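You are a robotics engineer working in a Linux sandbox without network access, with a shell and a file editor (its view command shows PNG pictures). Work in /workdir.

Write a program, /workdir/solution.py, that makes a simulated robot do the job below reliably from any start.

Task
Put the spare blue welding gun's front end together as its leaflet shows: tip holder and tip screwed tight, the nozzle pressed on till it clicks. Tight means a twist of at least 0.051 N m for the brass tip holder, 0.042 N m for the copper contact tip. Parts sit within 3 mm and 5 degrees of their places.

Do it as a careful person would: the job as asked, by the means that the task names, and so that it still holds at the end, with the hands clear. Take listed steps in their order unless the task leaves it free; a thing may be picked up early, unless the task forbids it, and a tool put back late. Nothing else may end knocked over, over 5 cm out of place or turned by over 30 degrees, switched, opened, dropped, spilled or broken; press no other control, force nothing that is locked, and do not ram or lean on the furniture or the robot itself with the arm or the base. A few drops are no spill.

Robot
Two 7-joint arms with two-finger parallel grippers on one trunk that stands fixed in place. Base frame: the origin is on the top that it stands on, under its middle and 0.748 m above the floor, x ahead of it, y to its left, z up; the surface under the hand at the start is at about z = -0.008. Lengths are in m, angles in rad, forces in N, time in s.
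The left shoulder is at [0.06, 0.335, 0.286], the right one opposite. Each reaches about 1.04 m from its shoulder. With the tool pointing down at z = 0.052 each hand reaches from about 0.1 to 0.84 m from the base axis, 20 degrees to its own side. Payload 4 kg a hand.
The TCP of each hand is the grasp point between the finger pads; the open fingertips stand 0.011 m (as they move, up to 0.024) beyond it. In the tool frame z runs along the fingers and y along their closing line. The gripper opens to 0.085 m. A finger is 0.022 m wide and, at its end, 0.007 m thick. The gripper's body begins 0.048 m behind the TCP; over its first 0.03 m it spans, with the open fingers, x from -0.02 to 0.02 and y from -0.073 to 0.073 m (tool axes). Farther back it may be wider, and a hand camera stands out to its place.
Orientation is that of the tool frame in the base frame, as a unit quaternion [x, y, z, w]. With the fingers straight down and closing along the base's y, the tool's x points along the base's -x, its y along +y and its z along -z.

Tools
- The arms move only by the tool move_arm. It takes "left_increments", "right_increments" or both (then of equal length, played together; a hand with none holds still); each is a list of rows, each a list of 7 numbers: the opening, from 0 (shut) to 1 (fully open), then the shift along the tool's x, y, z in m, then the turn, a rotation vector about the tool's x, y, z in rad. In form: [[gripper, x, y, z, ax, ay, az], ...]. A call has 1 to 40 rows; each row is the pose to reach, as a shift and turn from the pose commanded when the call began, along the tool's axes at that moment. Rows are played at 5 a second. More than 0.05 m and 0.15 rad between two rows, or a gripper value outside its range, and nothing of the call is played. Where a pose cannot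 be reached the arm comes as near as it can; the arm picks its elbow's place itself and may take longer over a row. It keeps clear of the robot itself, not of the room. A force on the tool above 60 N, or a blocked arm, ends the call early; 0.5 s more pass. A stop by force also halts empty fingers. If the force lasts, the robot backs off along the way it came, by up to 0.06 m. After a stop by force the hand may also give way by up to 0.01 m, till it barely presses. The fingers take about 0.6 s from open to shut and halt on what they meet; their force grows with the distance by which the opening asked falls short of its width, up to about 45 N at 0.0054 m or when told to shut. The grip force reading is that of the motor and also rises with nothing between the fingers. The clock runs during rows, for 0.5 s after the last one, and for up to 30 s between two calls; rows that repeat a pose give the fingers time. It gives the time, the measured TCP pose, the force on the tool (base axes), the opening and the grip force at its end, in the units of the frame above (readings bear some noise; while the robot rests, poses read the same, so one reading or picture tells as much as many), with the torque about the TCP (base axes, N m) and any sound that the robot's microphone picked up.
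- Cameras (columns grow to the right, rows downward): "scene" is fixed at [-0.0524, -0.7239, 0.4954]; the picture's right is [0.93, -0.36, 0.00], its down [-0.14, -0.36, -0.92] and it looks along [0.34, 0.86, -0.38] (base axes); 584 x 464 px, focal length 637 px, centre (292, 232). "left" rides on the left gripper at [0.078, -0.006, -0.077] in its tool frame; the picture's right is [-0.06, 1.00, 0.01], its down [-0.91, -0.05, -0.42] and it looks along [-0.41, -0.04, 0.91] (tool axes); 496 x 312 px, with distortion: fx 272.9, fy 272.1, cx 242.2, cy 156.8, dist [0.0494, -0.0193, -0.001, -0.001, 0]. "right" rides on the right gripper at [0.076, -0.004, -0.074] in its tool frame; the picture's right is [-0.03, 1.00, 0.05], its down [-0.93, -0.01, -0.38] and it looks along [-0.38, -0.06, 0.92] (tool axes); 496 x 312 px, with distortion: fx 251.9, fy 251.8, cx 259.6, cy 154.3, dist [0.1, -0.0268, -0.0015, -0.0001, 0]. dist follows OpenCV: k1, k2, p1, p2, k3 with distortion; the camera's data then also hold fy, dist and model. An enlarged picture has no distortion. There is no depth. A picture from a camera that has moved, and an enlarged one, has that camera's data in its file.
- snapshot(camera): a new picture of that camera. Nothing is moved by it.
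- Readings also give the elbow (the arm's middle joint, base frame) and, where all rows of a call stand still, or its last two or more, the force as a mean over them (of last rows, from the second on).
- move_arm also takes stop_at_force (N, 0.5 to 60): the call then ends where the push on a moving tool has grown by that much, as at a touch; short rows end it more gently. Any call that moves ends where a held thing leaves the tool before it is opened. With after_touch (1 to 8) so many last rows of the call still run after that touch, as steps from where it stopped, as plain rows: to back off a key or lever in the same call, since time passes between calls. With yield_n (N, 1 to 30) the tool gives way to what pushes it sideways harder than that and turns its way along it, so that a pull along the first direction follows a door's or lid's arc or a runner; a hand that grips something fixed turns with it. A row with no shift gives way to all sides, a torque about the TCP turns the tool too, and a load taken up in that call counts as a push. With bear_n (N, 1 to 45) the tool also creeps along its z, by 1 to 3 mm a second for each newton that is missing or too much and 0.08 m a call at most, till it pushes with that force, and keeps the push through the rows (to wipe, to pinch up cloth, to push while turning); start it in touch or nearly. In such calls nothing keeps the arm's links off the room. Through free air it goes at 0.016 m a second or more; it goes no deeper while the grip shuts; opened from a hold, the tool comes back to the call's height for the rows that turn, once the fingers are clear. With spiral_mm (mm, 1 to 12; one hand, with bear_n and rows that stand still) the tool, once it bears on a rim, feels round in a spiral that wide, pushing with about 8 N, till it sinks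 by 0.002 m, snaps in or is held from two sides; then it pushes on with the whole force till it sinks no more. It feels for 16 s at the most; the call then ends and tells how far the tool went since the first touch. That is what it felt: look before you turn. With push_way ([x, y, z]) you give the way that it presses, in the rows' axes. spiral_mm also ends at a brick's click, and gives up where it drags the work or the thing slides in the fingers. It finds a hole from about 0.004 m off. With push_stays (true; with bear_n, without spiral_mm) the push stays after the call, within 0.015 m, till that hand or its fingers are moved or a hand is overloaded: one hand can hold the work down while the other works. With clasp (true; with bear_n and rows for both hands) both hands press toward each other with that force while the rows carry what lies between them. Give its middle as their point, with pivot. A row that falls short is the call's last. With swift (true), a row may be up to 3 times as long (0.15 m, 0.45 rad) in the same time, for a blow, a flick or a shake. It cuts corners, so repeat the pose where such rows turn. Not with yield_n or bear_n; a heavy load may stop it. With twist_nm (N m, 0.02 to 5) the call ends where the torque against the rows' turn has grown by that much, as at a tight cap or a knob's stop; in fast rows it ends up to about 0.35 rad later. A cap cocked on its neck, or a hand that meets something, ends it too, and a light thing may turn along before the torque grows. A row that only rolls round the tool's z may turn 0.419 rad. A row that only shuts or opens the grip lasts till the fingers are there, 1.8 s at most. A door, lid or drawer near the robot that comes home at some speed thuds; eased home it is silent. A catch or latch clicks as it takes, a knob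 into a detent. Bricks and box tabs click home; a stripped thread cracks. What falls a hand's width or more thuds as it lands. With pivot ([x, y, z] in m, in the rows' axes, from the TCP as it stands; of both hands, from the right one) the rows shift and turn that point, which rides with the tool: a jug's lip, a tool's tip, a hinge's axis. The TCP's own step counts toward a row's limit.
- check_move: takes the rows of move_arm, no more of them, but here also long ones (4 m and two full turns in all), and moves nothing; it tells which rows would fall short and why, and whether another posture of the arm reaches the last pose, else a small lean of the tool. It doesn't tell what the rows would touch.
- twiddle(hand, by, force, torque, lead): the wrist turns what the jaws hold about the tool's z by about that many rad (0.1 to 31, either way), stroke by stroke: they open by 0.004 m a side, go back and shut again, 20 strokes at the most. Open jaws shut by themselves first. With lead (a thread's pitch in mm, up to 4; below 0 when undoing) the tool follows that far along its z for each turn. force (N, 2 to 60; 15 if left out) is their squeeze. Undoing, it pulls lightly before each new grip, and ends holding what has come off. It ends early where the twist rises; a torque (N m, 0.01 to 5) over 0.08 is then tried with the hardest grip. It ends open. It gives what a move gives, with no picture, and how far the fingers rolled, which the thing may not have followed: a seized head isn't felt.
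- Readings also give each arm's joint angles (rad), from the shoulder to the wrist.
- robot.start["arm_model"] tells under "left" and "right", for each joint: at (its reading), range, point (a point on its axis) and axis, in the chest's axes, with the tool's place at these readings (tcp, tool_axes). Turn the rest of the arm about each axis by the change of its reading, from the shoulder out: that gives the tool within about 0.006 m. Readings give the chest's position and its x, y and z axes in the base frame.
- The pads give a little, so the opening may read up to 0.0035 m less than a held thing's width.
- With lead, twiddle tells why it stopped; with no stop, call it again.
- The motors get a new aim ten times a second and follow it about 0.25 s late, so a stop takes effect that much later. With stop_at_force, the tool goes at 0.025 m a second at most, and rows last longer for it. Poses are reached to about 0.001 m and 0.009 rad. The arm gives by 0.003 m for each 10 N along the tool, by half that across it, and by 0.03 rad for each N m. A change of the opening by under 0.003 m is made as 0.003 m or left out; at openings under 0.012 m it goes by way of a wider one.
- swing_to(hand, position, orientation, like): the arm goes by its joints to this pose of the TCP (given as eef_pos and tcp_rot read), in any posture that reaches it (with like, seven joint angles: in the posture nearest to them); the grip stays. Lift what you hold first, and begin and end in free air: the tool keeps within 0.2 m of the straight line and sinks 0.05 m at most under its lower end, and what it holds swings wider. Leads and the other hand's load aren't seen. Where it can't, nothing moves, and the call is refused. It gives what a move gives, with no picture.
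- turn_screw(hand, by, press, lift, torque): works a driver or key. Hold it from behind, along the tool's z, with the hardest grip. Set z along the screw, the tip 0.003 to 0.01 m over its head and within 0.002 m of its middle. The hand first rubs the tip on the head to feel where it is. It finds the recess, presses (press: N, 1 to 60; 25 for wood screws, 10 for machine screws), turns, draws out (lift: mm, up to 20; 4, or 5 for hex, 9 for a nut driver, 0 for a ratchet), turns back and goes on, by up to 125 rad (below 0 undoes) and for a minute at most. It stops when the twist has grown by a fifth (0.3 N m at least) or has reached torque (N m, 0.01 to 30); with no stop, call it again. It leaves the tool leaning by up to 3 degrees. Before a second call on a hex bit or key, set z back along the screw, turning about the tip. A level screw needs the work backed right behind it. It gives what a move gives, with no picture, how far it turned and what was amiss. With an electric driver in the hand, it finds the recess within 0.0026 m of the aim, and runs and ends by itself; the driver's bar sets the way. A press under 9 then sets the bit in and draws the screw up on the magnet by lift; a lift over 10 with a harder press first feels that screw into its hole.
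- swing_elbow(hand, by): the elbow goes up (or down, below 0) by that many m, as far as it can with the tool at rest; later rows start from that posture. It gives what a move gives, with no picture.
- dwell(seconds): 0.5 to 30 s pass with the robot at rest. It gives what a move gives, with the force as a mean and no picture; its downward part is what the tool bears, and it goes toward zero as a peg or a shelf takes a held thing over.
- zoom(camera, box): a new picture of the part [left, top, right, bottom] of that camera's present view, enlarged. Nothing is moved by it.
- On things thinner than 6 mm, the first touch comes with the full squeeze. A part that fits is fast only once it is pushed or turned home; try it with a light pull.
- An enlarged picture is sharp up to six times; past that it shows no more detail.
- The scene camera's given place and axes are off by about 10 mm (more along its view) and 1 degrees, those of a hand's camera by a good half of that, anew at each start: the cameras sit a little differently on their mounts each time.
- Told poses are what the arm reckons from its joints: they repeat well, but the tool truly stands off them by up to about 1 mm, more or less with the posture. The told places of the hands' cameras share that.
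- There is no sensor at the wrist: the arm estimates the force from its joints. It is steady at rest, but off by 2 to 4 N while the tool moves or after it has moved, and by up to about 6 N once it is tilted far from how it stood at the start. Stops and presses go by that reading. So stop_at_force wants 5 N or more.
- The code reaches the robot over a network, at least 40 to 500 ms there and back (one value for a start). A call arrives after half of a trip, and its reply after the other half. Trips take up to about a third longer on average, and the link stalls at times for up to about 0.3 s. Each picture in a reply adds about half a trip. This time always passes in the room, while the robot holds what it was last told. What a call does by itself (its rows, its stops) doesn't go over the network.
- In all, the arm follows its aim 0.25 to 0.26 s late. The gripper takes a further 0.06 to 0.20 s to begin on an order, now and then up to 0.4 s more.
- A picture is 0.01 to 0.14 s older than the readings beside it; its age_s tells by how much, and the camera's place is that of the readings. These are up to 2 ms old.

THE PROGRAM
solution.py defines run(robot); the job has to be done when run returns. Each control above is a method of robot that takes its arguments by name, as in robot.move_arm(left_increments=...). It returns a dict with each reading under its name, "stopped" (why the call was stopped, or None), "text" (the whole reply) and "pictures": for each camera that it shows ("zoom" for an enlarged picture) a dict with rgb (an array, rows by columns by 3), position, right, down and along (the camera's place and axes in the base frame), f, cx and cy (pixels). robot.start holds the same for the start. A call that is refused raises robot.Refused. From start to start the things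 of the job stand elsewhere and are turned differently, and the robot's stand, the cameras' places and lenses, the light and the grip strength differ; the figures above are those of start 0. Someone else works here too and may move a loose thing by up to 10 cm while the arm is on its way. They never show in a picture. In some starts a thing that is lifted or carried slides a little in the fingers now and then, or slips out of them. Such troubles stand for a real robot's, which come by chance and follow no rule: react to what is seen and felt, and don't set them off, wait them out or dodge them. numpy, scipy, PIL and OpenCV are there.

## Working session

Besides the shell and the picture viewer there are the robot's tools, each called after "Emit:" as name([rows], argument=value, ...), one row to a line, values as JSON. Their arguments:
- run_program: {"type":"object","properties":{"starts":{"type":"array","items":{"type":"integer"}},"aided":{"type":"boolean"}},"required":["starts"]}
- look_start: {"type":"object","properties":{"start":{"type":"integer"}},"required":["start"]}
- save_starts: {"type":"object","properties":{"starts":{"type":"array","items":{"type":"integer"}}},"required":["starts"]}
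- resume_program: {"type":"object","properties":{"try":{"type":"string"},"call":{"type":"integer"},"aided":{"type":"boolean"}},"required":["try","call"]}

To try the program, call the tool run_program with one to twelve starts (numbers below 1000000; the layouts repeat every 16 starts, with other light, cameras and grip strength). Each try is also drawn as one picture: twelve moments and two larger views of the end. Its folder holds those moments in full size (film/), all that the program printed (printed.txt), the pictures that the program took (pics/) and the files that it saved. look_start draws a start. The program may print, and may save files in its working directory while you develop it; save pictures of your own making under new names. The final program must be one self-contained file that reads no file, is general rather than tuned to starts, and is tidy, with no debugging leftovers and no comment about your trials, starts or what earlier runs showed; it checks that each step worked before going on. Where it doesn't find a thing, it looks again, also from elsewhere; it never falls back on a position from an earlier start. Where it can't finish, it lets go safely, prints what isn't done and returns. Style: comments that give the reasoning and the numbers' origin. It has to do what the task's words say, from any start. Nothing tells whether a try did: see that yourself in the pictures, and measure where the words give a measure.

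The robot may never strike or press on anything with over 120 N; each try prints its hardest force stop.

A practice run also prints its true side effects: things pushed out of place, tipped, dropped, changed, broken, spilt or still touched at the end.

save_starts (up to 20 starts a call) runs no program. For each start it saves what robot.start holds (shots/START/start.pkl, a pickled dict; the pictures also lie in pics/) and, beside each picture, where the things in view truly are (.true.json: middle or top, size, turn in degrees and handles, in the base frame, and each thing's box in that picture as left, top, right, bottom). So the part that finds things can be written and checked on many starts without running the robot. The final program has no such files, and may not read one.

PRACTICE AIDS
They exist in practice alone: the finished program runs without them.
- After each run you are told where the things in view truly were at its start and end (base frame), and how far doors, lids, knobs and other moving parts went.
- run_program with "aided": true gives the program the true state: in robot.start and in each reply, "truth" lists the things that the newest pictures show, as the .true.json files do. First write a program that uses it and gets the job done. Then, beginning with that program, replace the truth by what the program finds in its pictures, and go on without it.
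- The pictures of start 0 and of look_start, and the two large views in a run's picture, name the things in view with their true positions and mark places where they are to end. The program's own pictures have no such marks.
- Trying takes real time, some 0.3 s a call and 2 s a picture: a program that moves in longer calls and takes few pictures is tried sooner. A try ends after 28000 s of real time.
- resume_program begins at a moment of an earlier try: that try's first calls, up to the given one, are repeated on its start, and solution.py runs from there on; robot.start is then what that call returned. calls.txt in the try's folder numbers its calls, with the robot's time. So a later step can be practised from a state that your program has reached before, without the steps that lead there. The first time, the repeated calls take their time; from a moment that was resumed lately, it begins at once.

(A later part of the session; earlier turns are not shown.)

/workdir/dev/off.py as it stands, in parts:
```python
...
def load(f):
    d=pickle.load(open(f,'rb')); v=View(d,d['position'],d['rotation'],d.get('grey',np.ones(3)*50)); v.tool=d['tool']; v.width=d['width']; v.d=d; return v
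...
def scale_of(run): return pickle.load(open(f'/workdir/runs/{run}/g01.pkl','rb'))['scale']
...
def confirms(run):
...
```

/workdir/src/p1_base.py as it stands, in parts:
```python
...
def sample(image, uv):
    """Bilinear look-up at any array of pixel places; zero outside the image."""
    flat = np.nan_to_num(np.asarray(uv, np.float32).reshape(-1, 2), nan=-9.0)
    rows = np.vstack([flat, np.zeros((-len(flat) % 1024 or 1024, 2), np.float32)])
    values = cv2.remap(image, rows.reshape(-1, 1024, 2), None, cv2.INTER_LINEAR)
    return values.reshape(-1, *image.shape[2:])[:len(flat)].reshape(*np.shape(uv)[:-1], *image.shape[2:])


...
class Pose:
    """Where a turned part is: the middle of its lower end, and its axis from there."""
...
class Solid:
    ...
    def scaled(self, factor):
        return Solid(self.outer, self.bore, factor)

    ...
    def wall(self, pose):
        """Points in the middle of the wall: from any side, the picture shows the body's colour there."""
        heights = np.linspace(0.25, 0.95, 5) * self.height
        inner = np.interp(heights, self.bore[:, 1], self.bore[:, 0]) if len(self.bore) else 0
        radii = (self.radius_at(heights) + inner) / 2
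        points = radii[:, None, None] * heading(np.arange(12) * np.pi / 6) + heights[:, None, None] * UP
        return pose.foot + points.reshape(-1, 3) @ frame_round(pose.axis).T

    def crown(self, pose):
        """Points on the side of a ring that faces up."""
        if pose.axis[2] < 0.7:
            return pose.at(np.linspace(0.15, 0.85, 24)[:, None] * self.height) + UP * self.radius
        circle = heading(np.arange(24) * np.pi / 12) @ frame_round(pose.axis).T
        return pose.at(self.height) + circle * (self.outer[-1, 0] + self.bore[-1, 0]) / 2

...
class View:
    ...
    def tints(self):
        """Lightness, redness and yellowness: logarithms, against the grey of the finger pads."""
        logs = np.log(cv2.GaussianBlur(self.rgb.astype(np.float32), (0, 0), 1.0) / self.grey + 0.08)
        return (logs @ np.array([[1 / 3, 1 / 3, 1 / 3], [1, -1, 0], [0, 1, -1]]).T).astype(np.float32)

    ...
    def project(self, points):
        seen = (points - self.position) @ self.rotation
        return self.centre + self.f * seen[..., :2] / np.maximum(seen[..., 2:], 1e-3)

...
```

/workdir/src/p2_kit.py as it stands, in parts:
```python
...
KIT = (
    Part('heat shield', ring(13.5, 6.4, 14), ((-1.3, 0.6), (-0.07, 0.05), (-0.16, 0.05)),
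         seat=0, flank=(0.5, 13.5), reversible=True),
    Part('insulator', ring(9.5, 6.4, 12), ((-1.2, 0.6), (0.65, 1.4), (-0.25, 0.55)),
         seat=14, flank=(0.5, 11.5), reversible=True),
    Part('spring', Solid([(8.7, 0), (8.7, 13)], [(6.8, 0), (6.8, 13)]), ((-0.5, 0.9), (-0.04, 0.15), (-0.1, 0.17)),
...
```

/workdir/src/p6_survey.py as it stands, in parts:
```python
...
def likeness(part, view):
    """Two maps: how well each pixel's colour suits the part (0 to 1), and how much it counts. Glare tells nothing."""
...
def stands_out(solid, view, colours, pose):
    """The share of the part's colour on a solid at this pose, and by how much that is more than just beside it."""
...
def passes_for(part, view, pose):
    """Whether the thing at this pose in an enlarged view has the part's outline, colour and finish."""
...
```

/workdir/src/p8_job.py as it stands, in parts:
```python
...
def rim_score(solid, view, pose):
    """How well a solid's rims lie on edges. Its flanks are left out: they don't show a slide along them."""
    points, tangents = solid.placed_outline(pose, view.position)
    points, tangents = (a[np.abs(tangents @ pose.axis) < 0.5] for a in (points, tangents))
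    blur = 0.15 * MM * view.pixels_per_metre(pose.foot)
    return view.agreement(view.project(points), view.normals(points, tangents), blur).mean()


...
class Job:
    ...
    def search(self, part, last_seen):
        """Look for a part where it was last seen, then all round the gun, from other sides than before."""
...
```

```bash
cd /workdir && cat src/p8_job.py; cat dev/mk.sh; cat dev/dbg.py
```

```text
# ---------------------------------------------------------------- the job

SQUEEZE = 4 * MM       # the opening asked falls short of a part by this much: a grip of some 35 N
TOUCH = 10.0           # N; a guarded move ends at this force, well over the 4 N that the estimate is off by
LEEWAY = 1.8 * MM      # a part this near its seat counts as home; the task allows 3 mm


def rim_score(solid, view, pose):
    """How well a solid's rims lie on edges. Its flanks are left out: they don't show a slide along them."""
    points, tangents = solid.placed_outline(pose, view.position)
    points, tangents = (a[np.abs(tangents @ pose.axis) < 0.5] for a in (points, tangents))
    blur = 0.15 * MM * view.pixels_per_metre(pose.foot)
    return view.agreement(view.project(points), view.normals(points, tangents), blur).mean()


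def sight_hold(part, view, pose, closing):
    """The pose of a held part in one view, or None. Between the pads it can only slide, or swivel round closing."""
    solid, middle = part.solid, pose.at(part.solid.height / 2)
    across = unit(np.cross(closing, middle - view.position))
    middles = middle + grid(span(10, 0.25), span(0.3, 0.3), span(10, 2)) * MM @ [across, closing, np.cross(across, closing)]
    # A swivel looks much like a slide along the ray, so the likeliest few are each fitted before they are compared.
    seeds = sorted((best_pose(solid, [view], middles, [turn(swivel * closing) @ pose.axis], 0.25 * MM)
                    for swivel in span(0 if part.coiled else 0.25, 0.05)), key=lambda seed: -seed[1])
    if seeds[0][1] < 0.15:
        return None
    fits = [fit_solid(solid, [view], seed, (10 * MM,) * 3, 1e-6 if part.coiled else 0.05, flanks=False)[0]
            for seed in [pose] + [seed for seed, _ in seeds[:4]]]
    return max(fits, key=lambda fit: rim_score(solid, view, fit) * (1.15 if fit is fits[0] else 1))


class Job:
    """Takes the parts one by one from the bench to the gun."""

    def __init__(self, arms):
        self.arms = arms
        self.bench, self.main = measure_gun(arms)
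        self.last_grasp, self.searches = None, 0
        # Wide looks for tall things to either side, then three closer ones for the parts.
        for aside in (0.15, -0.15):
            self.bench.take_in(look_down(arms, self.bench.neck.foot * [1, 1, 0] + [0.12, aside, 0], 0.25))
        for ahead in (0.02, -0.14, 0.18):
            scan(arms, self.bench.middle + [ahead, 0, 0])

    def fit(self, part):
        """Get one part onto the gun and home, starting over from wherever it is after each mishap."""
        last_seen, on_neck = None, False
        for _ in range(12):
            try:
                self.let_go()
                if on_neck and part not in self.bench.places and self.drive_home(part):
                    break
                on_neck = False
                if part not in self.bench.places:
                    self.search(part, last_seen)
                hand, direct = self.pick_up(part)
                if direct:
                    on_neck, last_seen = True, self.bench.neck.foot
                    self.put_on_neck(hand, part)
                else:
                    self.set_down(hand, regrip=True)
            except Trouble as trouble:
                print(f'{part.name}: {trouble}')
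                note('TROUBLE', part.name, trouble)
                last_seen = trouble.place if isinstance(trouble, Lost) else last_seen
        else:
            raise Trouble(f'the {part.name} could not be fitted')
        self.bench.loose.remove(part)
        self.bench.stack = stacked(self.bench.stack, part, part.seat)

    def let_go(self):
        for hand in self.arms.hands:
            if hand.load:
                self.set_down(hand)

    # -- looking

    def search(self, part, last_seen):
        """Look for a part where it was last seen, then all round the gun, from other sides than before."""
        bench = self.bench
        spots = [bench.middle + [ahead, aside, 0] for aside in (0, 0.3, -0.3) for ahead in (0.04, -0.12, 0.2)]
        if last_seen is not None:
            spots = [last_seen, *sorted(spots, key=lambda spot: np.linalg.norm(spot - last_seen))]
        self.searches += 1
        for spot in spots:
            scan(self.arms, spot + 0.025 * heading(2.4 * self.searches), 0.3 * np.sin(2.4 * self.searches), afresh=True)
            if part in bench.places:
                return
        bench.setbacks[part].clear()
        raise Trouble('it is nowhere to be seen')

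    def views_round(self, hand, target, reach):
        """Pictures of a target from where the hand is and from up to two places beside, for depth. It comes back."""
        home, rotation = hand.aim
        space, boxes = self.arms.space(hand), bulk(hand, hand.width, hand.load)
        wanted, views = min(space.room(boxes, home, rotation), 1), []
        for shift in np.array([(-30, 40, 0), (-30, -40, 0), (0, 40, -10), (0, -40, -10), (-45, 0, -10),
                               (0, 25, -30), (0, -25, -30), (30, 0, 0), (0, 0, -50)]):
            place = home + rotation @ shift * MM
            way = np.vstack([np.linspace(hand.aim[0], place, 5), np.linspace(place, home, 4)])
            if (len(views) < 2 and hand.posture(place, rotation, 0.03) is not None
                    and all(space.room(boxes, point, rotation) >= 0.9 * wanted for point in way)):
                hand.move(place, hold=2)
                views.append(hand.look(target, reach))
        hand.move(home, hold=2)
        return [hand.look(target, reach), *views]

    def measure_part(self, hand, part):
        """Measure a loose part closely, with the arm in the posture in which it is about to take it."""
        bench, solid, pose = self.bench, part.solid, self.bench.places[part]
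        middle = pose.at(solid.height / 2)
        views = self.views_round(hand, middle, 28 * MM + solid.height / 4)
        found, score = refine(solid, views, pose, grid(span(5, 1), span(5, 1), span(6, 1.5)) * MM, 0.15)
        note('measure', part.name, score, (found.at(solid.height / 2) - middle) * 1e3, found.axis, truth_gap(part, found))
        if score < 0.2:
            raise bench.give_up(part, 'it is no longer where it was seen')
        standing = abs(found.axis[2]) > 0.9999
        bench.places[part] = fit_solid(solid, views, found, tilt=1e-6 if standing else 0.02, size=0.005)[0]
        bench.rebase(part)
        if bench.board and bench.board.outside(middle) < 35 * MM:
            bench.board = bench.board.fitted(views)[0]
            bench.fit_pegs(views, 8 * MM, 0.4 * MM)
        if abs(bench.plate.outside(middle)) < 35 * MM:
            bench.plate = bench.plate.fitted(views)[0]
        note('fitted', truth_gap(part, bench.places[part]))

    @staticmethod
    def measure_hold(hand):
        """Look how the held part sits between the pads. Tells whether it has slid or swivelled."""
        (part, held), (position, rotation) = hand.load, hand.pose
        middle, pose = part.solid.height / 2, held.carried_by(position, rotation)
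        sight = sight_hold(part, hand.look(pose.at(middle), 16 * MM + middle), pose, rotation[:, 1])
        if sight is None:
            note('hold', part.name, 'unseen', hold_gap(hand))
            return False
        sight = sight.seen_from(position, rotation)
        shift, swivel = (sight.at(middle) - held.at(middle)) * [1, 0, 1], np.arcsin(np.cross(held.axis, sight.axis)[1])
        # One picture is good to 0.4 mm across its ray, 0.7 mm along it (the blurred spring: 2.5 mm) and 0.013 rad.
        ray = unit((held.at(middle) - hand.mount[0]) * [1, 0, 1])
        errors = np.cross(ray, shift)[1] / (0.4 * MM), ray @ shift / ((2.5 if part.coiled else 0.7) * MM), swivel / 0.013
        moved = np.abs(errors).max() > 3.5
        # If it hasn't moved, the three pictures from before the grip count for more.
        trust = 1 if moved else 0 if part.coiled else 0.25
        note('hold', part.name, shift * 1e3, swivel, hold_gap(hand))
        axis = turn([0, trust * swivel, 0]) @ held.axis
        hand.load = part, Pose(held.at(middle) + trust * shift - axis * middle, axis)
        if moved: note('slid', hold_gap(hand))
        return moved

    def measure_neck(self, hand):
        """The neck's pose as this arm, in its present posture, reckons it."""
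        bench, stack = self.bench, self.bench.stack
        views = self.views_round(hand, bench.neck.at(stack.height * 0.55), 15 * MM + 0.3 * stack.height)
        found, score = refine(stack, views, bench.neck, grid(span(4, 1), span(4, 1), span(3, 1)) * MM, 0)
        if score < 0.15:
            raise Trouble('the neck does not look as it should')
        # The rings lie loose, up to a millimetre off centre, so only what stands out over them counts.
        rings = [part.seat + part.solid.height for part in bench.setbacks if part.reversible and part not in bench.loose]
        neck, _, support = fit_solid(stack, views, found, above=max(rings, default=-1.0) + 0.5 * MM)
        note('neck', score, support, (found.foot - bench.neck.foot) * 1e3, (neck.foot - bench.neck.foot) * 1e3)
        return neck

    def find_on_neck(self, hand, plumb, part):
        """Look at the neck from above. Gives the part's pose on it, or None if it isn't there."""
        neck, stack, solid = self.bench.neck, self.bench.stack, part.solid
        top = neck.at(stack.height + solid.height)
        # Leaning the tool brings the wrist nearer to the shoulder or farther off, where the reach calls for it.
        poses = [(top - rotation[:, 2] * 40 * MM, rotation)
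                 for rotation in (tool_frame(azimuth_of(plumb[:, 0]), lean) for lean in (0, 0.2, -0.2, 0.4))]
        self.arms.travel(hand, *next((pose for pose in poses if hand.posture(*pose, 0.3) is not None), poses[0]))
        hand.move(opening=50 * MM)
        views = self.views_round(hand, neck.at(part.seat + solid.height / 2 + 5 * MM), 25 * MM + solid.height / 4)
        rises = np.arange(-3, (stack.height - part.seat) / MM + 1)
        pose, score = refine(solid, views, Pose(neck.at(part.seat), UP), grid(span(1, 1), span(1, 1), rises) * MM, 0.05)
        bare, clad = (best_pose(whole, views, neck.at(whole.height / 2) + grid(*[span(1.6, 0.4)] * 3) * MM, [UP], 0.3 * MM)[1]
                      for whole in (stack, stacked(stack, part, (pose.foot - neck.foot)[2])))
        note('on neck', part.name, score, clad - bare, 'excess', ((pose.foot - neck.foot)[2] - part.seat) * 1e3, pose.axis, truth_gap(part, pose))
        # Some of the stack's own edges may pass for the part's, but then the whole fits worse with it than without.
        return pose if score + clad - bare > 0.18 else None

    # -- handling

    def pick_up(self, part):
        """Grip a loose part and lift it. Gives the hand, and whether that grip serves at the neck."""
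        arms, bench = self.arms, self.bench
        grasp = plan_grasp(arms, part, bench.places[part], [self.main, arms.other(self.main)])
        for _ in range(3):
            if grasp is None:
                raise bench.give_up(part, 'there is no room for the fingers round it')
            hand, rotation = grasp.hand, grasp.rotation
            arms.travel(hand, grasp.hover(part), rotation, opening=grasp.opening)
            self.measure_part(hand, part)
            grasp = plan_grasp(arms, part, bench.places[part], [hand, arms.other(hand)], settled=rotation)
            if grasp and grasp.hand is hand and np.linalg.norm(turn_vector(rotation.T @ grasp.rotation)) < 0.3:
                break
        else:
            raise bench.give_up(part, 'no grip bears a closer look')
        hover = grasp.hover(part)
        hand.move(hover, grasp.rotation, opening=grasp.opening)
        stopped = hand.move(grasp.position, step=5 * MM, hold=2, stop_at_force=TOUCH)['stopped']
        if stopped or np.linalg.norm(hand.pose[0] - grasp.position) > 2 * MM:
            hand.move(hover, grasp.rotation)
            hand.denied.append((hover, grasp.rotation))
            raise bench.give_up(part, 'something is in the way of the fingers')
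        hand.move(opening=grasp.width - SQUEEZE, hold=5)
        if abs(hand.width - grasp.width + 0.8 * MM) > 1.8 * MM:
            hand.move(opening=grasp.opening, hold=4)
            hand.move(hover)
            raise bench.give_up(part, 'the fingers did not close on it')
        del bench.places[part]
        self.last_grasp = grasp
        held = grasp.pose.seen_from(*hand.pose)
        # The pads have centred it between them and turned it flat against them.
        axis = unit(held.axis * ([0, 1, 0] if abs(held.axis[1]) > 0.7 else [1, 0, 1]))
        hand.load = part, Pose(held.at(part.solid.height / 2) * [1, 0, 1] - axis * part.solid.height / 2, axis)
        hand.move(grasp.position + UP * LIFT, step=6 * MM)
        return hand, grasp.direct

    def set_down(self, hand, regrip=False):
        """Put the held part on bare bench; with regrip, where a grip for the neck can be had."""
        part, held = hand.load
        hands = [self.main, self.arms.other(self.main)]
        for position, rotation in free_places(self.arms, hand):
            grasp = regrip and plan_grasp(self.arms, part, held.carried_by(position, rotation), hands)
            if not regrip or grasp and grasp.direct:
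                break
        else:
            position, rotation = self.last_grasp.position, self.last_grasp.rotation
        self.arms.travel(hand, position + UP * 25 * MM, rotation)
        self.lower(hand, position - UP * 1 * MM)
        self.bench.places[part] = held.carried_by(position, rotation)
        self.release(hand, part.solid.height + 15 * MM)

    @staticmethod
    def lower(hand, position):
        """Go down to a place or to a touch. Tells whether it got there."""
        return not hand.move(position, step=4 * MM, hold=2, stop_at_force=TOUCH)['stopped']

    @staticmethod
    def release(hand, rise):
        hand.load = None
        hand.move(opening=hand.width + 2.5 * CLEARANCE, hold=5)
        hand.move(hand.aim[0] + UP * rise, step=10 * MM)

    def put_on_neck(self, hand, part):
        """Thread the held part onto the neck as far as it goes by itself, and let go."""
        arms, bench = self.arms, self.bench
        for attempt in range(3):
            azimuth = plan_mounting(arms, hand, part, hand.load[1])[1]
            if azimuth is None:
                raise Trouble('in this grip it cannot be brought to the neck')
            rotation = tool_frame(azimuth, upright_lean(hand.load[1].axis))
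            arms.travel(hand, viewing_place(bench.neck, bench.stack, rotation, bulk(hand, 0, hand.load)[-1, 4]), rotation)
            neck = self.measure_neck(hand)
            self.measure_hold(hand)
            for _ in range(3):
                held = hand.load[1]
                rotation = tool_frame(azimuth, upright_lean(held.axis))
                base = neck.foot - rotation @ held.foot
                goal, gate = release_height(part, held), base + UP * (bench.stack.height + 10 * MM)
                if hand.aim[0][2] < gate[2]:
                    hand.move([*hand.aim[0][:2], gate[2]], rotation, hold=0)
                hand.move(gate, rotation, step=15 * MM, hold=2)
                if not self.measure_hold(hand):
                    break
            arms.link.sounds = ''
            self.lower(hand, base + UP * (goal - 0.5 * MM))
            # A thread has to be met. Any other part can't fall off once the neck is well inside it.
            enough = goal + 2 * MM if part.pitch else bench.stack.height - max(8 * MM, 0.45 * part.solid.height)
            if attempt and (hand.pose[0] - base)[2] > enough:
                hand.move(bear_n=TOUCH, spiral_mm=2.5, push_way=(-UP @ rotation).tolist(), hold=3)
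            note('lowered', part.name, 'short', ((hand.pose[0] - base)[2] - goal) * 1e3, truth_gap(part, held.carried_by(*hand.pose)))
            if (hand.pose[0] - base)[2] <= enough:
                # Let go of, the nozzle would lean; so it is pressed on at once, if it is held from above.
                if part.clicks and rotation[2, 2] < -0.95:
                    self.press(hand)
                self.release(hand, bench.stack.height + part.solid.height - part.seat - pad_reach(held))
                return
            hand.move(gate, rotation, step=6 * MM)
        raise Trouble('it does not go onto the neck')

    def drive_home(self, part):
        """Screw or press a part that rests on the neck till it is seen to be home. False if it isn't there."""
        neck, height, tight = self.bench.neck, part.solid.height, False
        width = 2 * part.solid.radius_at(np.mean(part.flank))
        for _ in range(4):
            hand, plumb = plan_overhead(self.arms, part.seat + part.proud + height + 35 * MM)
            pose = self.find_on_neck(hand, plumb, part)
            if pose is None:
                return False
            rest = (pose.foot - neck.foot)[2]
            if rest < part.seat + LEEWAY and (tight if part.pitch else self.clicked() or not part.clicks):
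                return True
            if pose.axis[2] < 0.999 and not part.pitch:
                # Pads that close along its lean set it straight.
                swivel = (azimuth_of(pose.axis) - azimuth_of(plumb[:, 0])) % np.pi - np.pi / 2
                plumb = turn(UP * swivel) @ plumb
            hand.move(pose.foot + UP * (height + 32 * MM), plumb, opening=width + 2 * CLEARANCE + 0.2 * height, hold=4)
            depth = max(part.keep + 3 * MM, part.flank[1] - 20 * MM, 3 * MM)
            if not self.lower(hand, pose.foot + UP * (depth + fingertip(width))):
                raise Trouble('the fingers do not get round it on the neck')
            if part.pitch:
                tight = self.screw(hand, part)
            elif part.clicks:
                self.press(hand)
            else:
                hand.move(opening=width - SQUEEZE, hold=5)
                self.lower(hand, hand.aim[0] - UP * (rest - part.seat))
            self.release(hand, height + 10 * MM)
        raise Trouble('it does not go home')

    @staticmethod
    def screw(hand, part):
        """Turn the part between the fingers. Tells whether the twist rose as it does when a thread is tight."""
        for _ in range(3):
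            reply = hand.link.call('twiddle', hand=hand.name, by=31, lead=part.pitch, torque=part.torque)
            hand.aim, hand.opening = hand.pose, hand.width
            if reply['stopped']:
                return 'twist' in reply['stopped'] or 'too hard' in reply['stopped']
        return False

    def press(self, hand):
        """Push the nozzle down harder and harder till it clicks. If the pads slide on it, the palm takes over."""
        hand.move(opening=0.0, hold=5)
        down = (-UP @ hand.aim[1]).tolist()
        for force in (20, 32, 45):
            hand.move(bear_n=force, push_way=down, hold=12)
            if self.clicked():
                return
        # A fit may take 42 N, and the arm's estimate may be 6 N over the truth.
        hand.move(hand.aim[0] - UP * 30 * MM, step=1 * MM, stop_at_force=52)

    def clicked(self):
        return 'snap' in self.arms.link.sounds or 'click' in self.arms.link.sounds


def run(robot):
    arms, job = Arms(robot), None
    try:
        job = Job(arms)
        for part in list(job.bench.loose):
            job.fit(part)
            print(f'{part.name}: in place')
    except Trouble as trouble:
        left = arms.bench.loose if arms.bench else KIT
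        print(f'Stopped: {trouble}. Not done: {", ".join(part.name for part in left)}.')
    try:
        if job:
            job.let_go()
        for hand in list(arms.at_work):
            arms.withdraw(hand)
    except Trouble as trouble:
        print(f'The hands could not be taken clear: {trouble}.')
#!/bin/bash
# mk.sh [script...] : build solution.py from src + dbg + scripts
cd /workdir; cat src/p*.py dev/dbg.py "$@" > solution.py; python3 -m py_compile solution.py

# ---- dev only
import pickle, sys, time
np.set_printoptions(suppress=True,linewidth=170,precision=4)
TRUTH={}; NPIC=[0]; LOG=open('log.txt','w')
def note(*a):
    print('  #',*[round(float(x),4) if isinstance(x,(float,np.floating)) else x for x in a],file=LOG,flush=True)
_look=Hand.look
def _look2(self,target,reach):
    v=_look(self,target,reach); NPIC[0]+=1; v.n=NPIC[0]
    pickle.dump(dict(rgb=v.rgb,f=v.f,cx=v.centre[0]+.5,cy=v.centre[1]+.5,position=v.position,rotation=v.rotation,grey=v.grey,tool=self.pose,width=self.width,hand=self.name,told=self.told_mount,mount=self.mount,target=target,truth=dict(TRUTH),who=sys._getframe(1).f_code.co_name),open(f'v{v.n:03d}.pkl','wb'))
    return v
Hand.look=_look2
class Spy:
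    def __init__(s,r): s.r=r; s.start=r.start; s.Refused=r.Refused; s.n=0; s.note(r.start)
    def note(s,o):
        for t in o.get('truth') or []:
            TRUTH[t['name'].split()[-1]]=dict(t,n=s.n); TRUTH[t['name']+str(np.round(t['centre'][:2],2))]=t
    def __getattr__(s,k):
        def f(**kw):
            s.n+=1
            try: o=getattr(s.r,k)(**kw)
            except s.r.Refused as e: print(s.n,k,'REFUSED',e,file=LOG,flush=True); raise
            s.note(o)
            h=kw.get('hand') or kw.get('camera') or ('left' if 'left_increments' in kw else 'right')
            fr=sys._getframe(1); who=[]
            while fr and len(who)<2:
                if fr.f_code.co_name not in('call','move','swing','look','_look2'): who.append(fr.f_code.co_name)
                fr=fr.f_back
            who='<'.join(who)
            x={a:b for a,b in kw.items() if a not in('left_increments','right_increments','hand','camera','like','orientation','position','box','push_way')}
            extra={a:b for a,b in o.items() if not a.startswith(('left_','right_','chest','stopped')) and a not in('text','truth','pictures','time') and b is not None and 'joints allow' not in a}
            if 'time' in o: print(s.n,o['time'],k[:5],h[0],who,x or '',[round(c*1e3,1) for c in o[h+'_eef_pos']],'F',o[h+'_force'],'w',round(o[h+'_width']*1e3,1),(o['stopped'] or '')[:75],str(extra or '')[:200],file=LOG,flush=True)
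            else: print(s.n,k,h[0],who,'v%d'%(NPIC[0]+1) if k=='zoom' else o['text'][:150],file=LOG,flush=True)
            return o
        return f

def truth_gap(part,pose):
    t=TRUTH.get(part.name.split()[-1])
    return '' if t is None else f"gap {((pose.at(part.solid.height/2)-t['centre'])*1e3).round(1)} tilt {t['tilt']}"
_run=run
def run(robot):
    t0=time.process_time()
    try: _run(Spy(robot))
    finally: print('cpu',round(time.process_time()-t0),'pics',NPIC[0])
_pg=plan_grasp; NPG=[0]
def plan_grasp(arms,part,pose,hands,settled=None):
    B=arms.bench; NPG[0]+=1; sl=lambda s: s and (s.top,s.azimuth,s.half); parts=list(B.setbacks)
    pickle.dump(dict(neck=B.neck.foot,scale=B.scale,back=B.backward,places={parts.index(p):(q.foot,q.axis) for p,q in B.places.items()},board=sl(B.board),plate=sl(B.plate),clutter=B.clutter,seen=B.seen,
        stack=(B.stack.outer,B.stack.bore),part=parts.index(part),pose=(pose.foot,pose.axis),hands=[h.name for h in hands],mounts={h.name:h.mount for h in hands},settled=settled),open(f'g{NPG[0]:02d}.pkl','wb'))
    t=time.process_time(); g=_pg(arms,part,pose,hands,settled); note('plan',NPG[0],g is not None,time.process_time()-t); return g
def hold_gap(hand):
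    part,held=hand.load; t=TRUTH.get(part.name.split()[-1])
    return '' if t is None else f"toolgap {((held.at(part.solid.height/2)-(t['centre']-hand.pose[0])@hand.pose[1])*1e3).round(1)} tilt {t['tilt']}"
```

```bash
cd /workdir && cat tmp/t49.py; cat dev/off.py; cat dev/ed.py; cat dev/lg.sh
```

```text
exec(open('dev/off.py').read())
import os
R={}
for run in sorted(os.listdir('runs')):
    if run[:3]<'024' or not os.path.exists(f'runs/{run}/g01.pkl'): continue
    k=scale_of(run); parts={p.name:p.scaled(k) for p in KIT}; B=state(f'runs/{run}/g01.pkl')[0].bench
    for name,n,nums,mid,ax,gap in confirms(run):
        if gap<0 or nums[1]<.25: continue
        v=load(f'runs/{run}/v{n:03d}.pkl'); P=parts[name]; s=P.solid; p=Pose(mid-ax*s.height/2,ax)
        if not passes_for(P,v,p) and gap>5: continue
        Q,T=s.placed_outline(p,v.position); uv=v.project(Q); a=v.agreement(uv,v.normals(Q,T),.3*MM*v.pixels_per_metre(mid))
        d=np.linalg.norm(Q-v.position,axis=1); hull=cv2.convexHull(uv.astype('f4')); r=np.array([cv2.pointPolygonTest(hull,tuple(map(float,x)),True) for x in uv])/v.pixels_per_metre(mid)
        near=d<np.percentile(d,40); inner=r>1.5*MM
        R.setdefault((name,gap<5),[]).append((run[2]+'_'+run[-2:]+':%d'%n,nums[1],a[near].mean(),a[inner].mean(),a[~inner].mean(),(P.floor(p)-B.floor_under(mid))*1e3,passes_for(P,v,p)))
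for k in sorted(R):
    a=np.array([x[1:] for x in R[k]],float); print(k,len(a),'passed',int(a[:,5].sum()))
    if k[1]:
        for c,nm in enumerate(['out','near','inner','outer']): print('    ',nm,np.sort(a[:,c])[:4].round(2),end='')
        print(' floor',np.sort(a[:,4])[[0,1,-2,-1]].round(1))
    else:
        for x in R[k][::max(1,len(a)//10)]: print('    ',x[0],np.round(x[1:6],2))
import glob,pickle,time,sys
for f in sorted(glob.glob('/workdir/src/p*.py')): exec(compile(open(f).read(),f,'exec'))
np.set_printoptions(suppress=True,linewidth=170,precision=4)
VERB=[False]
def note(*a):
    if VERB[0]: print('  #',*[round(float(x),4) if isinstance(x,(float,np.floating)) else x for x in a])
def load(f):
    d=pickle.load(open(f,'rb')); v=View(d,d['position'],d['rotation'],d.get('grey',np.ones(3)*50)); v.tool=d['tool']; v.width=d['width']; v.d=d; return v
def overlay(view,P=None,sc=2,gamma=0.7,col=(0,255,255),im=None):
    if im is None: im=cv2.resize((255*(view.rgb/255.)**gamma).astype('u1'),None,fx=sc,fy=sc,interpolation=cv2.INTER_CUBIC)
    if P is not None:
        for (u,v),c in zip((view.project(P)+.5)*sc,np.broadcast_to(col,(len(P),3))):
            if 0<=u<im.shape[1] and 0<=v<im.shape[0]: im[int(v),int(u)]=c
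    return im
def mosaic(ims,cols,name='tmp/a.png'):
    h=max(i.shape[0] for i in ims);w=max(i.shape[1] for i in ims)
    M=np.zeros((h*-(-len(ims)//cols),w*cols,3),'u1')
    for k,i in enumerate(ims): M[k//cols*h:k//cols*h+i.shape[0],k%cols*w:k%cols*w+i.shape[1]]=i
    cv2.imwrite(name,M[...,::-1])
def views_of(run):
    A=[load(f) for f in sorted(glob.glob(f'/workdir/runs/{run}/v*.pkl'))]
    if run.startswith('019'):
        import os
        cache=f'/workdir/runs/{run}/mounts.pkl'
        if not os.path.exists(cache):
            M={}
            for h in('left','right'):
                C=[v for v in A if v.d['who']=='calibrate' and v.d['hand']==h]; M[h]=fit_mount({v:v.width for v in C},C[0].d['told'])[0]
            pickle.dump(M,open(cache,'wb'))
        M=pickle.load(open(cache,'rb'))
        for v in A:
            e,a=v.d['mount']; Rt=v.d['rotation']@a.T; pt=v.d['position']-Rt@e; e,a=v.d['mount']=M[v.d['hand']]; v.position,v.rotation=pt+Rt@e,Rt@a
    return A
KS={0:.988,1:1.022,2:.99,3:1.06,4:.986,5:1.012,6:.982,7:1.048,8:.971,9:.972,10:.928,11:1.037,12:1.075,13:1.075,14:.98,15:1.045}
LV={0:-8,1:-7.4,2:0,3:-7.4,4:-2.2,5:-8.6,6:-8,7:-5.4,8:-3,9:-4.4,10:-5,11:-9.3,12:0,13:-3,14:-5.3,15:-1}
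def truth_gap(*a): return ''
class Fake:
    start=pickle.load(open('/workdir/shots/0/start.pkl','rb')); Refused=Exception
def state(f):
    d=pickle.load(open(f,'rb')); A=Arms(Fake); B=A.bench=Bench(Pose(d['neck'],UP),d['scale'],d['neck']+d['back']); parts=list(B.loose)
    B.places={parts[k]:Pose(*v) for k,v in d['places'].items()}; B.board=d['board'] and Slab(*d['board']); B.plate=Slab(*d['plate']); B.clutter=d['clutter']; B.seen=d['seen']*[1,1,0]; B.stack=Solid(*d['stack'],1.0)
    H={h.name:h for h in A.hands}
    for n,m in d['mounts'].items(): H[n].mount=m
    return A,parts[d['part']],Pose(*d['pose']),[H[n] for n in d['hands']],d['settled']
def scale_of(run): return pickle.load(open(f'/workdir/runs/{run}/g01.pkl','rb'))['scale']
import re
def tiles_of(run):
    A=views_of(run); ns=[int(m) for m in re.findall(r'look_down<scan v(\d+)',open(f'/workdir/runs/{run}/log.txt').read())]
    return [[A[n-1] for n in ns[i:i+4]][::-1] for i in range(0,len(ns),4)]
def confirms(run):
    n=None
    for l in open(f'/workdir/runs/{run}/log.txt'):
        m=re.search(r'confirm<scan v(\d+)',l)
        if m: n=int(m.group(1))
        if '# confirm' in l:
            name=re.search(r'confirm ([a-z ]+) ',l).group(1); a=[np.array(x.split(),float) for x in re.findall(r'\[([^\]]*)\]',l)]
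            nums=[float(x) for x in l.split(name)[1].split('[')[0].split()]
            yield name,n,nums,a[0],unit(a[1]),(np.linalg.norm(a[2]) if len(a)>2 else -1)
def hold_gap(*a): return ''
def sub(f,a,b,n=1):
    f='/workdir/src/'+f; import glob; f=glob.glob(f+'*')[0]; s=open(f).read()
    assert s.count(a)>=1,(f,a[:60]); assert n==0 or s.count(a)==n,(f,a[:60],s.count(a))
    open(f,'w').write(s.replace(a,b))
def between(f,a,b,new):
    """replace from a up to (not incl.) b"""
    import glob; f=glob.glob('/workdir/src/'+f+'*')[0]; s=open(f).read()
    i=s.index(a); j=s.index(b,i+1) if b else len(s)
    open(f,'w').write(s[:i]+new+s[j:])
#!/bin/bash
# lg.sh RUN [from to] : condensed log
grep -v "zoom\|views_round\|look_down\|travel<\|calibrate" /workdir/runs/$1*/log.txt -h | sed "s/{'stop_at_force': 10.0}/G/; s/move_ //; s/<fit//; s/<put_on_neck//; s/<drive_home//" | cut -c1-${W:-200} | sed -n "${2:-1},${3:-999}p"
```

```bash
cd /workdir && cat > tmp/t54.py <<'EOF'
exec(open('dev/off.py').read())
import os
R={}
for run in sorted(os.listdir('runs')):
    if run[:3]<'024' or not os.path.exists(f'runs/{run}/g01.pkl'): continue
    k=scale_of(run); parts={p.name:p.scaled(k) for p in KIT}
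    for name,n,nums,mid,ax,gap in confirms(run):
        if gap<0 or nums[1]<.25: continue
        v=load(f'runs/{run}/v{n:03d}.pkl'); P=parts[name]; s=P.solid; p=Pose(mid-ax*s.height/2,ax)
        if not passes_for(P,v,p) and gap>5: continue
        uv=v.project(s.wall(p)); L=sample(v.tints[...,0],uv); Lc=sample(v.tints[...,0],v.project(s.crown(p)))
        lk=sample(likeness(P,v),uv).mean(0)
        R.setdefault((name,abs(ax[2])>.7,gap<5),[]).append((run[2]+'_'+run[-2:]+':%d'%n,nums[1],np.median(L),np.median(Lc),np.ptp(np.percentile(Lc,[15,85])),lk[0],lk[1],rim_score(s,v,p),stands_out(s,v,likeness(P,v),p)[1],gap))
for k in sorted(R):
    a=np.array([x[1:] for x in R[k]],float); print(k,len(a))
    if k[2]:
        print('   min',a.min(0).round(2)); print('   max',a.max(0).round(2))
    else:
        for x in R[k][::max(1,len(a)//12)]: print('    ',x[0],np.round(x[1:],2))
EOF
python3 -W ignore tmp/t54.py
```

```text
Traceback (most recent call last):
  File "/workdir/tmp/t54.py", line 11, in <module>
    uv=v.project(s.wall(p)); L=sample(v.tints[...,0],uv); Lc=sample(v.tints[...,0],v.project(s.crown(p)))
                                                                                             ~~~~~~~^^^
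  File "/workdir/src/p1_base.py", line 169, in crown
    return pose.at(self.height) + circle * (self.outer[-1, 0] + self.bore[-1, 0]) / 2
                                                                ~~~~~~~~~^^^^^^^
IndexError: index -1 is out of bounds for axis 0 with size 0
```

```bash
cd /workdir && sed -i 's/v.project(s.crown(p)))/v.project(s.crown(p) if len(s.bore) else s.wall(p)))/' tmp/t54.py && python3 -W ignore tmp/t54.py
```

```text
('contact tip', np.False_, np.True_) 8
   min [ 0.37 -0.2  -0.2   0.91  0.78  0.8   0.13  0.96  1.22]
   max [0.55 0.1  0.1  1.71 1.   1.   0.27 0.99 2.58]
('contact tip', np.True_, np.True_) 108
   min [ 0.46 -1.01 -1.01  0.67  0.48  0.57  0.51  0.79  0.51]
   max [0.75 0.98 0.98 2.41 1.   1.   0.74 1.   4.07]
('diffuser', np.False_, np.False_) 1
     4_49:27 [0.75 1.23 1.37 0.01 0.97 1.   0.59 0.96 5.26]
('diffuser', np.False_, np.True_) 8
   min [0.62 0.93 1.03 0.01 0.78 1.   0.47 0.77 1.66]
   max [0.72 1.43 1.61 0.07 0.98 1.   0.63 0.96 4.56]
('diffuser', np.True_, np.False_) 9
     4_58:27 [0.69 1.18 1.17 0.1  1.   1.   0.53 0.95 5.9 ]
     4_62:64 [0.74 1.01 1.02 0.09 1.   1.   0.64 0.88 5.19]
     5_59:31 [0.71 0.78 1.3  0.05 0.63 1.   0.7  0.5  5.  ]
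     5_59:180 [0.66 0.45 1.28 0.05 0.48 1.   0.68 0.32 7.16]
     5_59:231 [0.65 0.29 1.15 0.05 0.39 1.   0.7  0.32 5.76]
     5_59:305 [0.69 0.68 1.26 0.04 0.58 1.   0.72 0.45 6.12]
     5_59:341 [0.65 0.44 1.21 0.06 0.47 1.   0.69 0.4  6.93]
     6_48:221 [0.76 0.78 0.98 0.04 0.68 1.   0.7  0.68 5.  ]
     8_78:33 [0.7  1.27 1.25 0.08 1.   1.   0.65 0.99 5.73]
('diffuser', np.True_, np.True_) 76
   min [0.59 0.26 0.91 0.01 0.39 1.   0.61 0.28 0.41]
   max [0.81 1.33 1.51 0.11 1.   1.   0.76 0.99 4.71]
('heat shield', np.False_, np.True_) 3
   min [ 0.54 -0.96 -0.24  0.01  0.62  1.    0.48  0.44  1.89]
   max [ 0.64 -0.51  0.28  0.07  0.76  1.    0.56  0.54  2.77]
('heat shield', np.True_, np.True_) 39
   min [ 0.47 -0.77 -0.75  0.05  0.79  0.98  0.51  0.56  0.77]
   max [0.83 0.67 0.69 0.18 1.   1.   0.77 1.   3.84]
('insulator', np.False_, np.False_) 1
     5_53:207 [0.43 0.39 0.38 0.81 0.67 1.   0.48 0.43 5.45]
('insulator', np.False_, np.True_) 7
   min [ 0.53 -0.22  0.11  0.02  0.72  1.    0.49  0.72  0.92]
   max [0.73 0.03 0.36 0.04 1.   1.   0.67 1.   2.47]
('insulator', np.True_, np.False_) 2
     5_53:212 [0.78 0.19 0.43 0.02 0.98 1.   0.71 0.98 7.15]
     5_53:244 [0.74 0.02 0.46 0.02 0.98 1.   0.71 0.98 6.2 ]
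('insulator', np.True_, np.True_) 57
   min [ 0.61 -0.32 -0.04  0.01  0.76  1.    0.61  0.76  0.1 ]
   max [0.85 0.33 0.44 0.28 1.   1.   0.79 1.   4.16]
('nozzle', np.False_, np.False_) 8
     4_56:424 [  0.34   0.06  -0.27   0.35   0.94   1.     0.09   0.   412.73]
     4_56:574 [  0.35  -0.15  -0.     0.66   0.91   1.     0.2    0.   460.81]
     4_63:275 [  0.36  -0.52  -0.41   0.14   0.96   1.    -0.1    0.14 365.77]
     4_63:289 [  0.35  -0.29  -1.09   0.2    0.89   1.    -0.02   0.   465.42]
     4_63:302 [  0.37  -0.3   -0.42   0.58   0.9    1.     0.08   0.   487.61]
     4_63:365 [  0.35  -0.31  -1.15   0.51   0.92   1.     0.     0.   489.17]
     4_63:428 [  0.36  -0.41  -1.29   0.21   0.8    1.    -0.01   0.   463.32]
     5_59:103 [  0.35  -0.13  -0.07   0.28   0.8    1.    -0.09   0.   144.79]
('nozzle', np.True_, np.True_) 112
   min [ 0.37 -0.33  0.18  0.    0.87  0.91  0.48  0.    0.14]
   max [0.66 0.34 1.74 0.28 1.   1.   0.69 0.12 4.06]
('spring', np.False_, np.False_) 1
     5_59:193 [  0.29  -0.4    0.27   0.94   1.     1.     0.5    0.   109.06]
('spring', np.False_, np.True_) 2
   min [0.42 0.08 0.44 0.57 0.86 1.   0.32 0.72 1.88]
   max [0.48 0.31 0.7  0.75 0.96 1.   0.5  0.96 1.94]
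('spring', np.True_, np.False_) 20
     5_48:46 [  0.69   1.04   1.06   0.11   0.79   0.98   0.62   0.49 264.4 ]
     5_48:47 [  0.59   0.99   1.08   0.78   0.81   0.91   0.52   0.6  261.97]
     5_48:81 [  0.53   1.07   1.07   0.11   0.71   0.82   0.48   0.77 263.46]
     5_48:91 [  0.5    1.     1.04   0.67   0.84   0.96   0.43   0.76 263.37]
     5_48:100 [  0.5    1.     1.03   0.86   0.83   0.94   0.45   0.76 263.51]
     5_48:112 [  0.52   1.06   1.07   0.09   0.76   0.89   0.47   0.76 263.79]
     5_48:121 [  0.5    1.02   1.07   0.95   0.79   0.88   0.43   0.76 262.73]
     5_48:131 [  0.51   1.1    1.12   0.37   0.59   0.65   0.47   0.8  263.85]
     5_48:143 [  0.5    1.09   1.11   0.46   0.67   0.77   0.44   0.76 263.36]
     5_48:152 [  0.5    0.92   0.94   0.82   0.94   1.     0.44   0.84 263.55]
     5_48:164 [  0.57   1.04   1.04   0.08   0.81   0.96   0.52   0.74 264.25]
     5_48:177 [  0.51   1.04   1.08   0.69   0.77   0.87   0.45   0.76 262.54]
     5_48:186 [  0.51   1.03   1.06   0.55   0.79   0.91   0.45   0.79 262.97]
     5_53:214 [0.45 0.15 0.4  1.03 0.93 1.   0.42 0.14 7.04]
     5_53:363 [0.5  0.13 0.41 1.14 0.91 0.98 0.47 0.16 5.75]
     5_59:315 [ 0.35  1.5   1.48  1.33  0.34  0.36  0.29  0.   51.72]
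     5_59:361 [0.44 0.41 0.46 0.48 0.93 0.94 0.42 0.27 8.66]
     7_53:217 [0.49 0.32 0.56 0.99 0.88 0.97 0.51 0.05 5.45]
     8_65:34 [0.53 0.43 0.67 0.84 0.89 0.94 0.51 0.07 5.59]
     8_72:38 [0.47 0.44 0.64 0.38 0.95 1.   0.43 0.   7.01]
('spring', np.True_, np.True_) 69
   min [ 0.37 -0.06  0.08  0.17  0.75  0.78  0.37  0.    0.89]
   max [0.75 0.85 0.83 1.37 1.   1.   0.67 0.98 4.87]
('tip holder', np.False_, np.False_) 3
     5_52:169 [  0.35  -0.69  -0.87   0.45   0.88   1.     0.29   0.2  295.11]
     5_52:226 [  0.39  -0.55  -0.71   0.21   0.9    1.     0.39   0.35 293.56]
     5_52:320 [  0.39  -0.71  -0.83   0.25   0.83   1.     0.3    0.42 293.  ]
('tip holder', np.False_, np.True_) 60
   min [ 0.28 -0.15 -0.04  0.02  0.77  0.89  0.13  0.13  0.46]
   max [0.69 0.37 1.65 1.11 1.   1.   0.55 1.   4.94]
('tip holder', np.True_, np.False_) 1
     8_69:163 [  0.46  -0.41  -0.4    0.04   0.73   1.     0.44   0.73 441.02]
('tip holder', np.True_, np.True_) 45
   min [ 0.39 -0.25 -0.01  0.01  0.48  0.58  0.38  0.55  0.86]
   max [0.66 0.83 1.68 0.17 1.   1.   0.63 0.97 4.6 ]
```

```bash
cd /workdir && grep -h "# measure" runs/02[4-8]*/log.txt | python3 -c "
import sys,re,numpy as np
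R={}
for l in sys.stdin:
    m=re.search(r'measure ([a-z ]+) (-?[\d.]+)',l); g=re.search(r'gap \[([^\]]*)\]',l)
    gap=np.linalg.norm(np.array(g.group(1).split(),float)) if g else -1
    R.setdefault((m.group(1),gap<4),[]).append((float(m.group(2)),round(gap)))
for k in sorted(R):
    v=sorted(R[k]); print(k,len(v),v[:6] if k[1] else v[-8:])
"
```

```text
('contact tip', np.True_) 32 [(0.4518, 1), (0.4816, 1), (0.4916, 0), (0.5063, 1), (0.5085, 0), (0.512, 2)]
('diffuser', np.False_) 1 [(0.011, 54)]
('diffuser', np.True_) 35 [(0.2436, 1), (0.247, 1), (0.2599, 2), (0.37, 1), (0.4359, 2), (0.4505, 1)]
('heat shield', np.False_) 2 [(0.0059, 83), (0.0243, 61)]
('heat shield', np.True_) 41 [(0.4157, 2), (0.4586, 0), (0.4633, 0), (0.4639, 1), (0.5034, 0), (0.5091, 1)]
('insulator', np.False_) 4 [(0.0119, 90), (0.0183, 70), (0.0213, 59), (0.2727, 213)]
('insulator', np.True_) 45 [(0.5905, 1), (0.6169, 1), (0.6207, 1), (0.6215, 1), (0.6262, 1), (0.6266, 1)]
('nozzle', np.True_) 29 [(0.3952, 1), (0.3988, 1), (0.4335, 2), (0.4351, 1), (0.4374, 1), (0.4438, 1)]
('spring', np.False_) 16 [(0.3643, 264), (0.3655, 264), (0.3701, 264), (0.3708, 264), (0.3733, 264), (0.376, 263), (0.3776, 264), (0.3867, 263)]
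('spring', np.True_) 47 [(0.268, 1), (0.3493, 1), (0.3516, 1), (0.3645, 1), (0.3693, 2), (0.3747, 1)]
('tip holder', np.False_) 20 [(0.1744, 4), (0.1894, 443), (0.1973, 442), (0.206, 444), (0.217, 443), (0.22, 443), (0.2821, 327), (0.3609, 327)]
('tip holder', np.True_) 50 [(0.159, 4), (0.1715, 3), (0.1838, 4), (0.3445, 1), (0.3557, 2), (0.399, 1)]
```

```bash
cd /workdir && grep "# measure" runs/02[4-8]*/log.txt | awk '{for(i=1;i<=NF;i++) if($i ~ /^-?0\.[0-9]+$/){ if($i<0.34 && $i>0.05) print substr($0,6,175); break}}'
```

```text
024_start49/log.txt:  # measure diffuser 0.247 [-2.6  0.8 -3.6] [0.3743 0.9273 0.    ] gap [-0.4 -0.5  1. ] tilt 90
025_start48/log.txt:  # measure spring 0.3144 [-2.2  2.6 -3.3] [ 0.0694 -0.1601  0.9847] gap [ 235.7 -111.4    5.6] tilt 0
025_start48/log.txt:  # measure spring 0.3194 [ 0.  -0.8  0.3] [-0.2472  0.0499  0.9677] gap [ 238.4 -112.4    6.4] tilt 0
025_start49/log.txt:  # measure diffuser 0.2436 [-0.6  0.2 -0.9] [0.3748 0.9271 0.    ] gap [-0.5 -0.8  1. ] tilt 90
025_start59/log.txt:  # measure spring 0.187 [ 3.6  1.6 -5.1] [0. 0. 1.] gap [ 46.7 -25.3   4.6] tilt 0
026_start48/log.txt:  # measure tip holder 0.1744 [-1.2  1.  -7.8] [0. 0. 1.] gap [-4.  -0.9  0.9] tilt 180
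026_start48/log.txt:  # measure tip holder 0.1425 [-1.   0.4  1.2] [0. 0. 1.] gap [-1.4 -0.5 23.2] tilt 180
026_start48/log.txt:  # measure tip holder 0.1427 [-5.4 -2.  -2.4] [0. 0. 1.] gap [-7.3 -1.8 11.6] tilt 180
026_start48/log.txt:  # measure tip holder 0.1838 [-1.8  0.  -8.4] [0. 0. 1.] gap [-3.8 -0.9  0.7] tilt 180
026_start48/log.txt:  # measure tip holder 0.1388 [-2.4  1.6  2.4] [-0.05    0.0997  0.9938] gap [-2.3  0.8 23.9] tilt 180
026_start48/log.txt:  # measure tip holder 0.1388 [-2.2 -1.2  1.5] [-0.1009 -0.0986  0.99  ] gap [-2.6 -1.4 23.3] tilt 180
026_start48/log.txt:  # measure tip holder 0.159 [-0.8 -0.6 -8.4] [0. 0. 1.] gap [-3.7  0.2  0.7] tilt 180
026_start48/log.txt:  # measure tip holder 0.1621 [-3.2 -0.8 -7.8] [-0.0485 -0.051   0.9975] gap [-5.5 -1.7  4.8] tilt 180
026_start48/log.txt:  # measure tip holder 0.1715 [ 0.2 -0.4 -7.8] [-0.0989  0.0501  0.9938] gap [-2.3  0.2  1.2] tilt 180
027_start53/log.txt:  # measure insulator 0.2727 [ 1.2  0.8 -4.2] [0. 0. 1.] gap [144.2 156.9  -4.5] tilt 90
028_start65/log.txt:  # measure diffuser 0.2599 [-1.  -0.6 -0.6] [0.309  0.9511 0.    ] gap [-0.6 -1.4  0.8] tilt 90
028_start69/log.txt:  # measure tip holder 0.2821 [ 0.2  1.4 -8.4] [0.0991 0.1493 0.9838] gap [ 14.5 326.7  -7.4] tilt 97
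028_start69/log.txt:  # measure tip holder 0.22 [ 0.8  1.6 -7.2] [-0. -0. -1.] gap [-11.6 442.1 -24.6] tilt 97
028_start69/log.txt:  # measure tip holder 0.217 [0. 0. 0.] [-0. -0. -1.] gap [-12.1 441.7 -25.3] tilt 97
028_start69/log.txt:  # measure tip holder 0.1261 [ 3.4  1.  -1.5] [0.1498 0.0993 0.9837] gap [-10.3 443.1   0.2] tilt 97
028_start69/log.txt:  # measure tip holder 0.1973 [ 0.8 -0.4 -7.2] [-0. -0. -1.] gap [-11.5 441.6 -24.7] tilt 97
028_start69/log.txt:  # measure tip holder 0.206 [ 1.2  0.  -4.8] [0.2569 0.5109 0.8204] gap [-11.1 443.9  -6.1] tilt 97
028_start69/log.txt:  # measure tip holder 0.1894 [ 0.8 -0.4 -7.2] [-0. -0. -1.] gap [-11.8 441.8 -24.6] tilt 97
028_start69/log.txt:  # measure tip holder 0.1043 [3.  1.6 0. ] [0.1459 0.2469 0.958 ] gap [ -9.3 444.6   1.4] tilt 97
028_start69/log.txt:  # measure tip holder 0.1595 [-3.4 -0.2 -6.6] [-0.2472  0.0499 -0.9677] gap [-15.9 441.8 -23.9] tilt 97
028_start69/log.txt:  # measure tip holder 0.1229 [ 1.2 -2.2 -1.8] [ 0.1511 -0.0008  0.9885] gap [-10.5 440.8  -0.8] tilt 97
028_start69/log.txt:  # measure tip holder 0.1597 [ 1.4 -3.2 -8.4] [-0. -0. -1.] gap [ 13.1 324.8 -25.7] tilt 97
028_start76/log.txt:  # measure spring 0.268 [-1.   0.   2.1] [0. 0. 1.] gap [ 0.6  0.5 -0. ] tilt 0
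```

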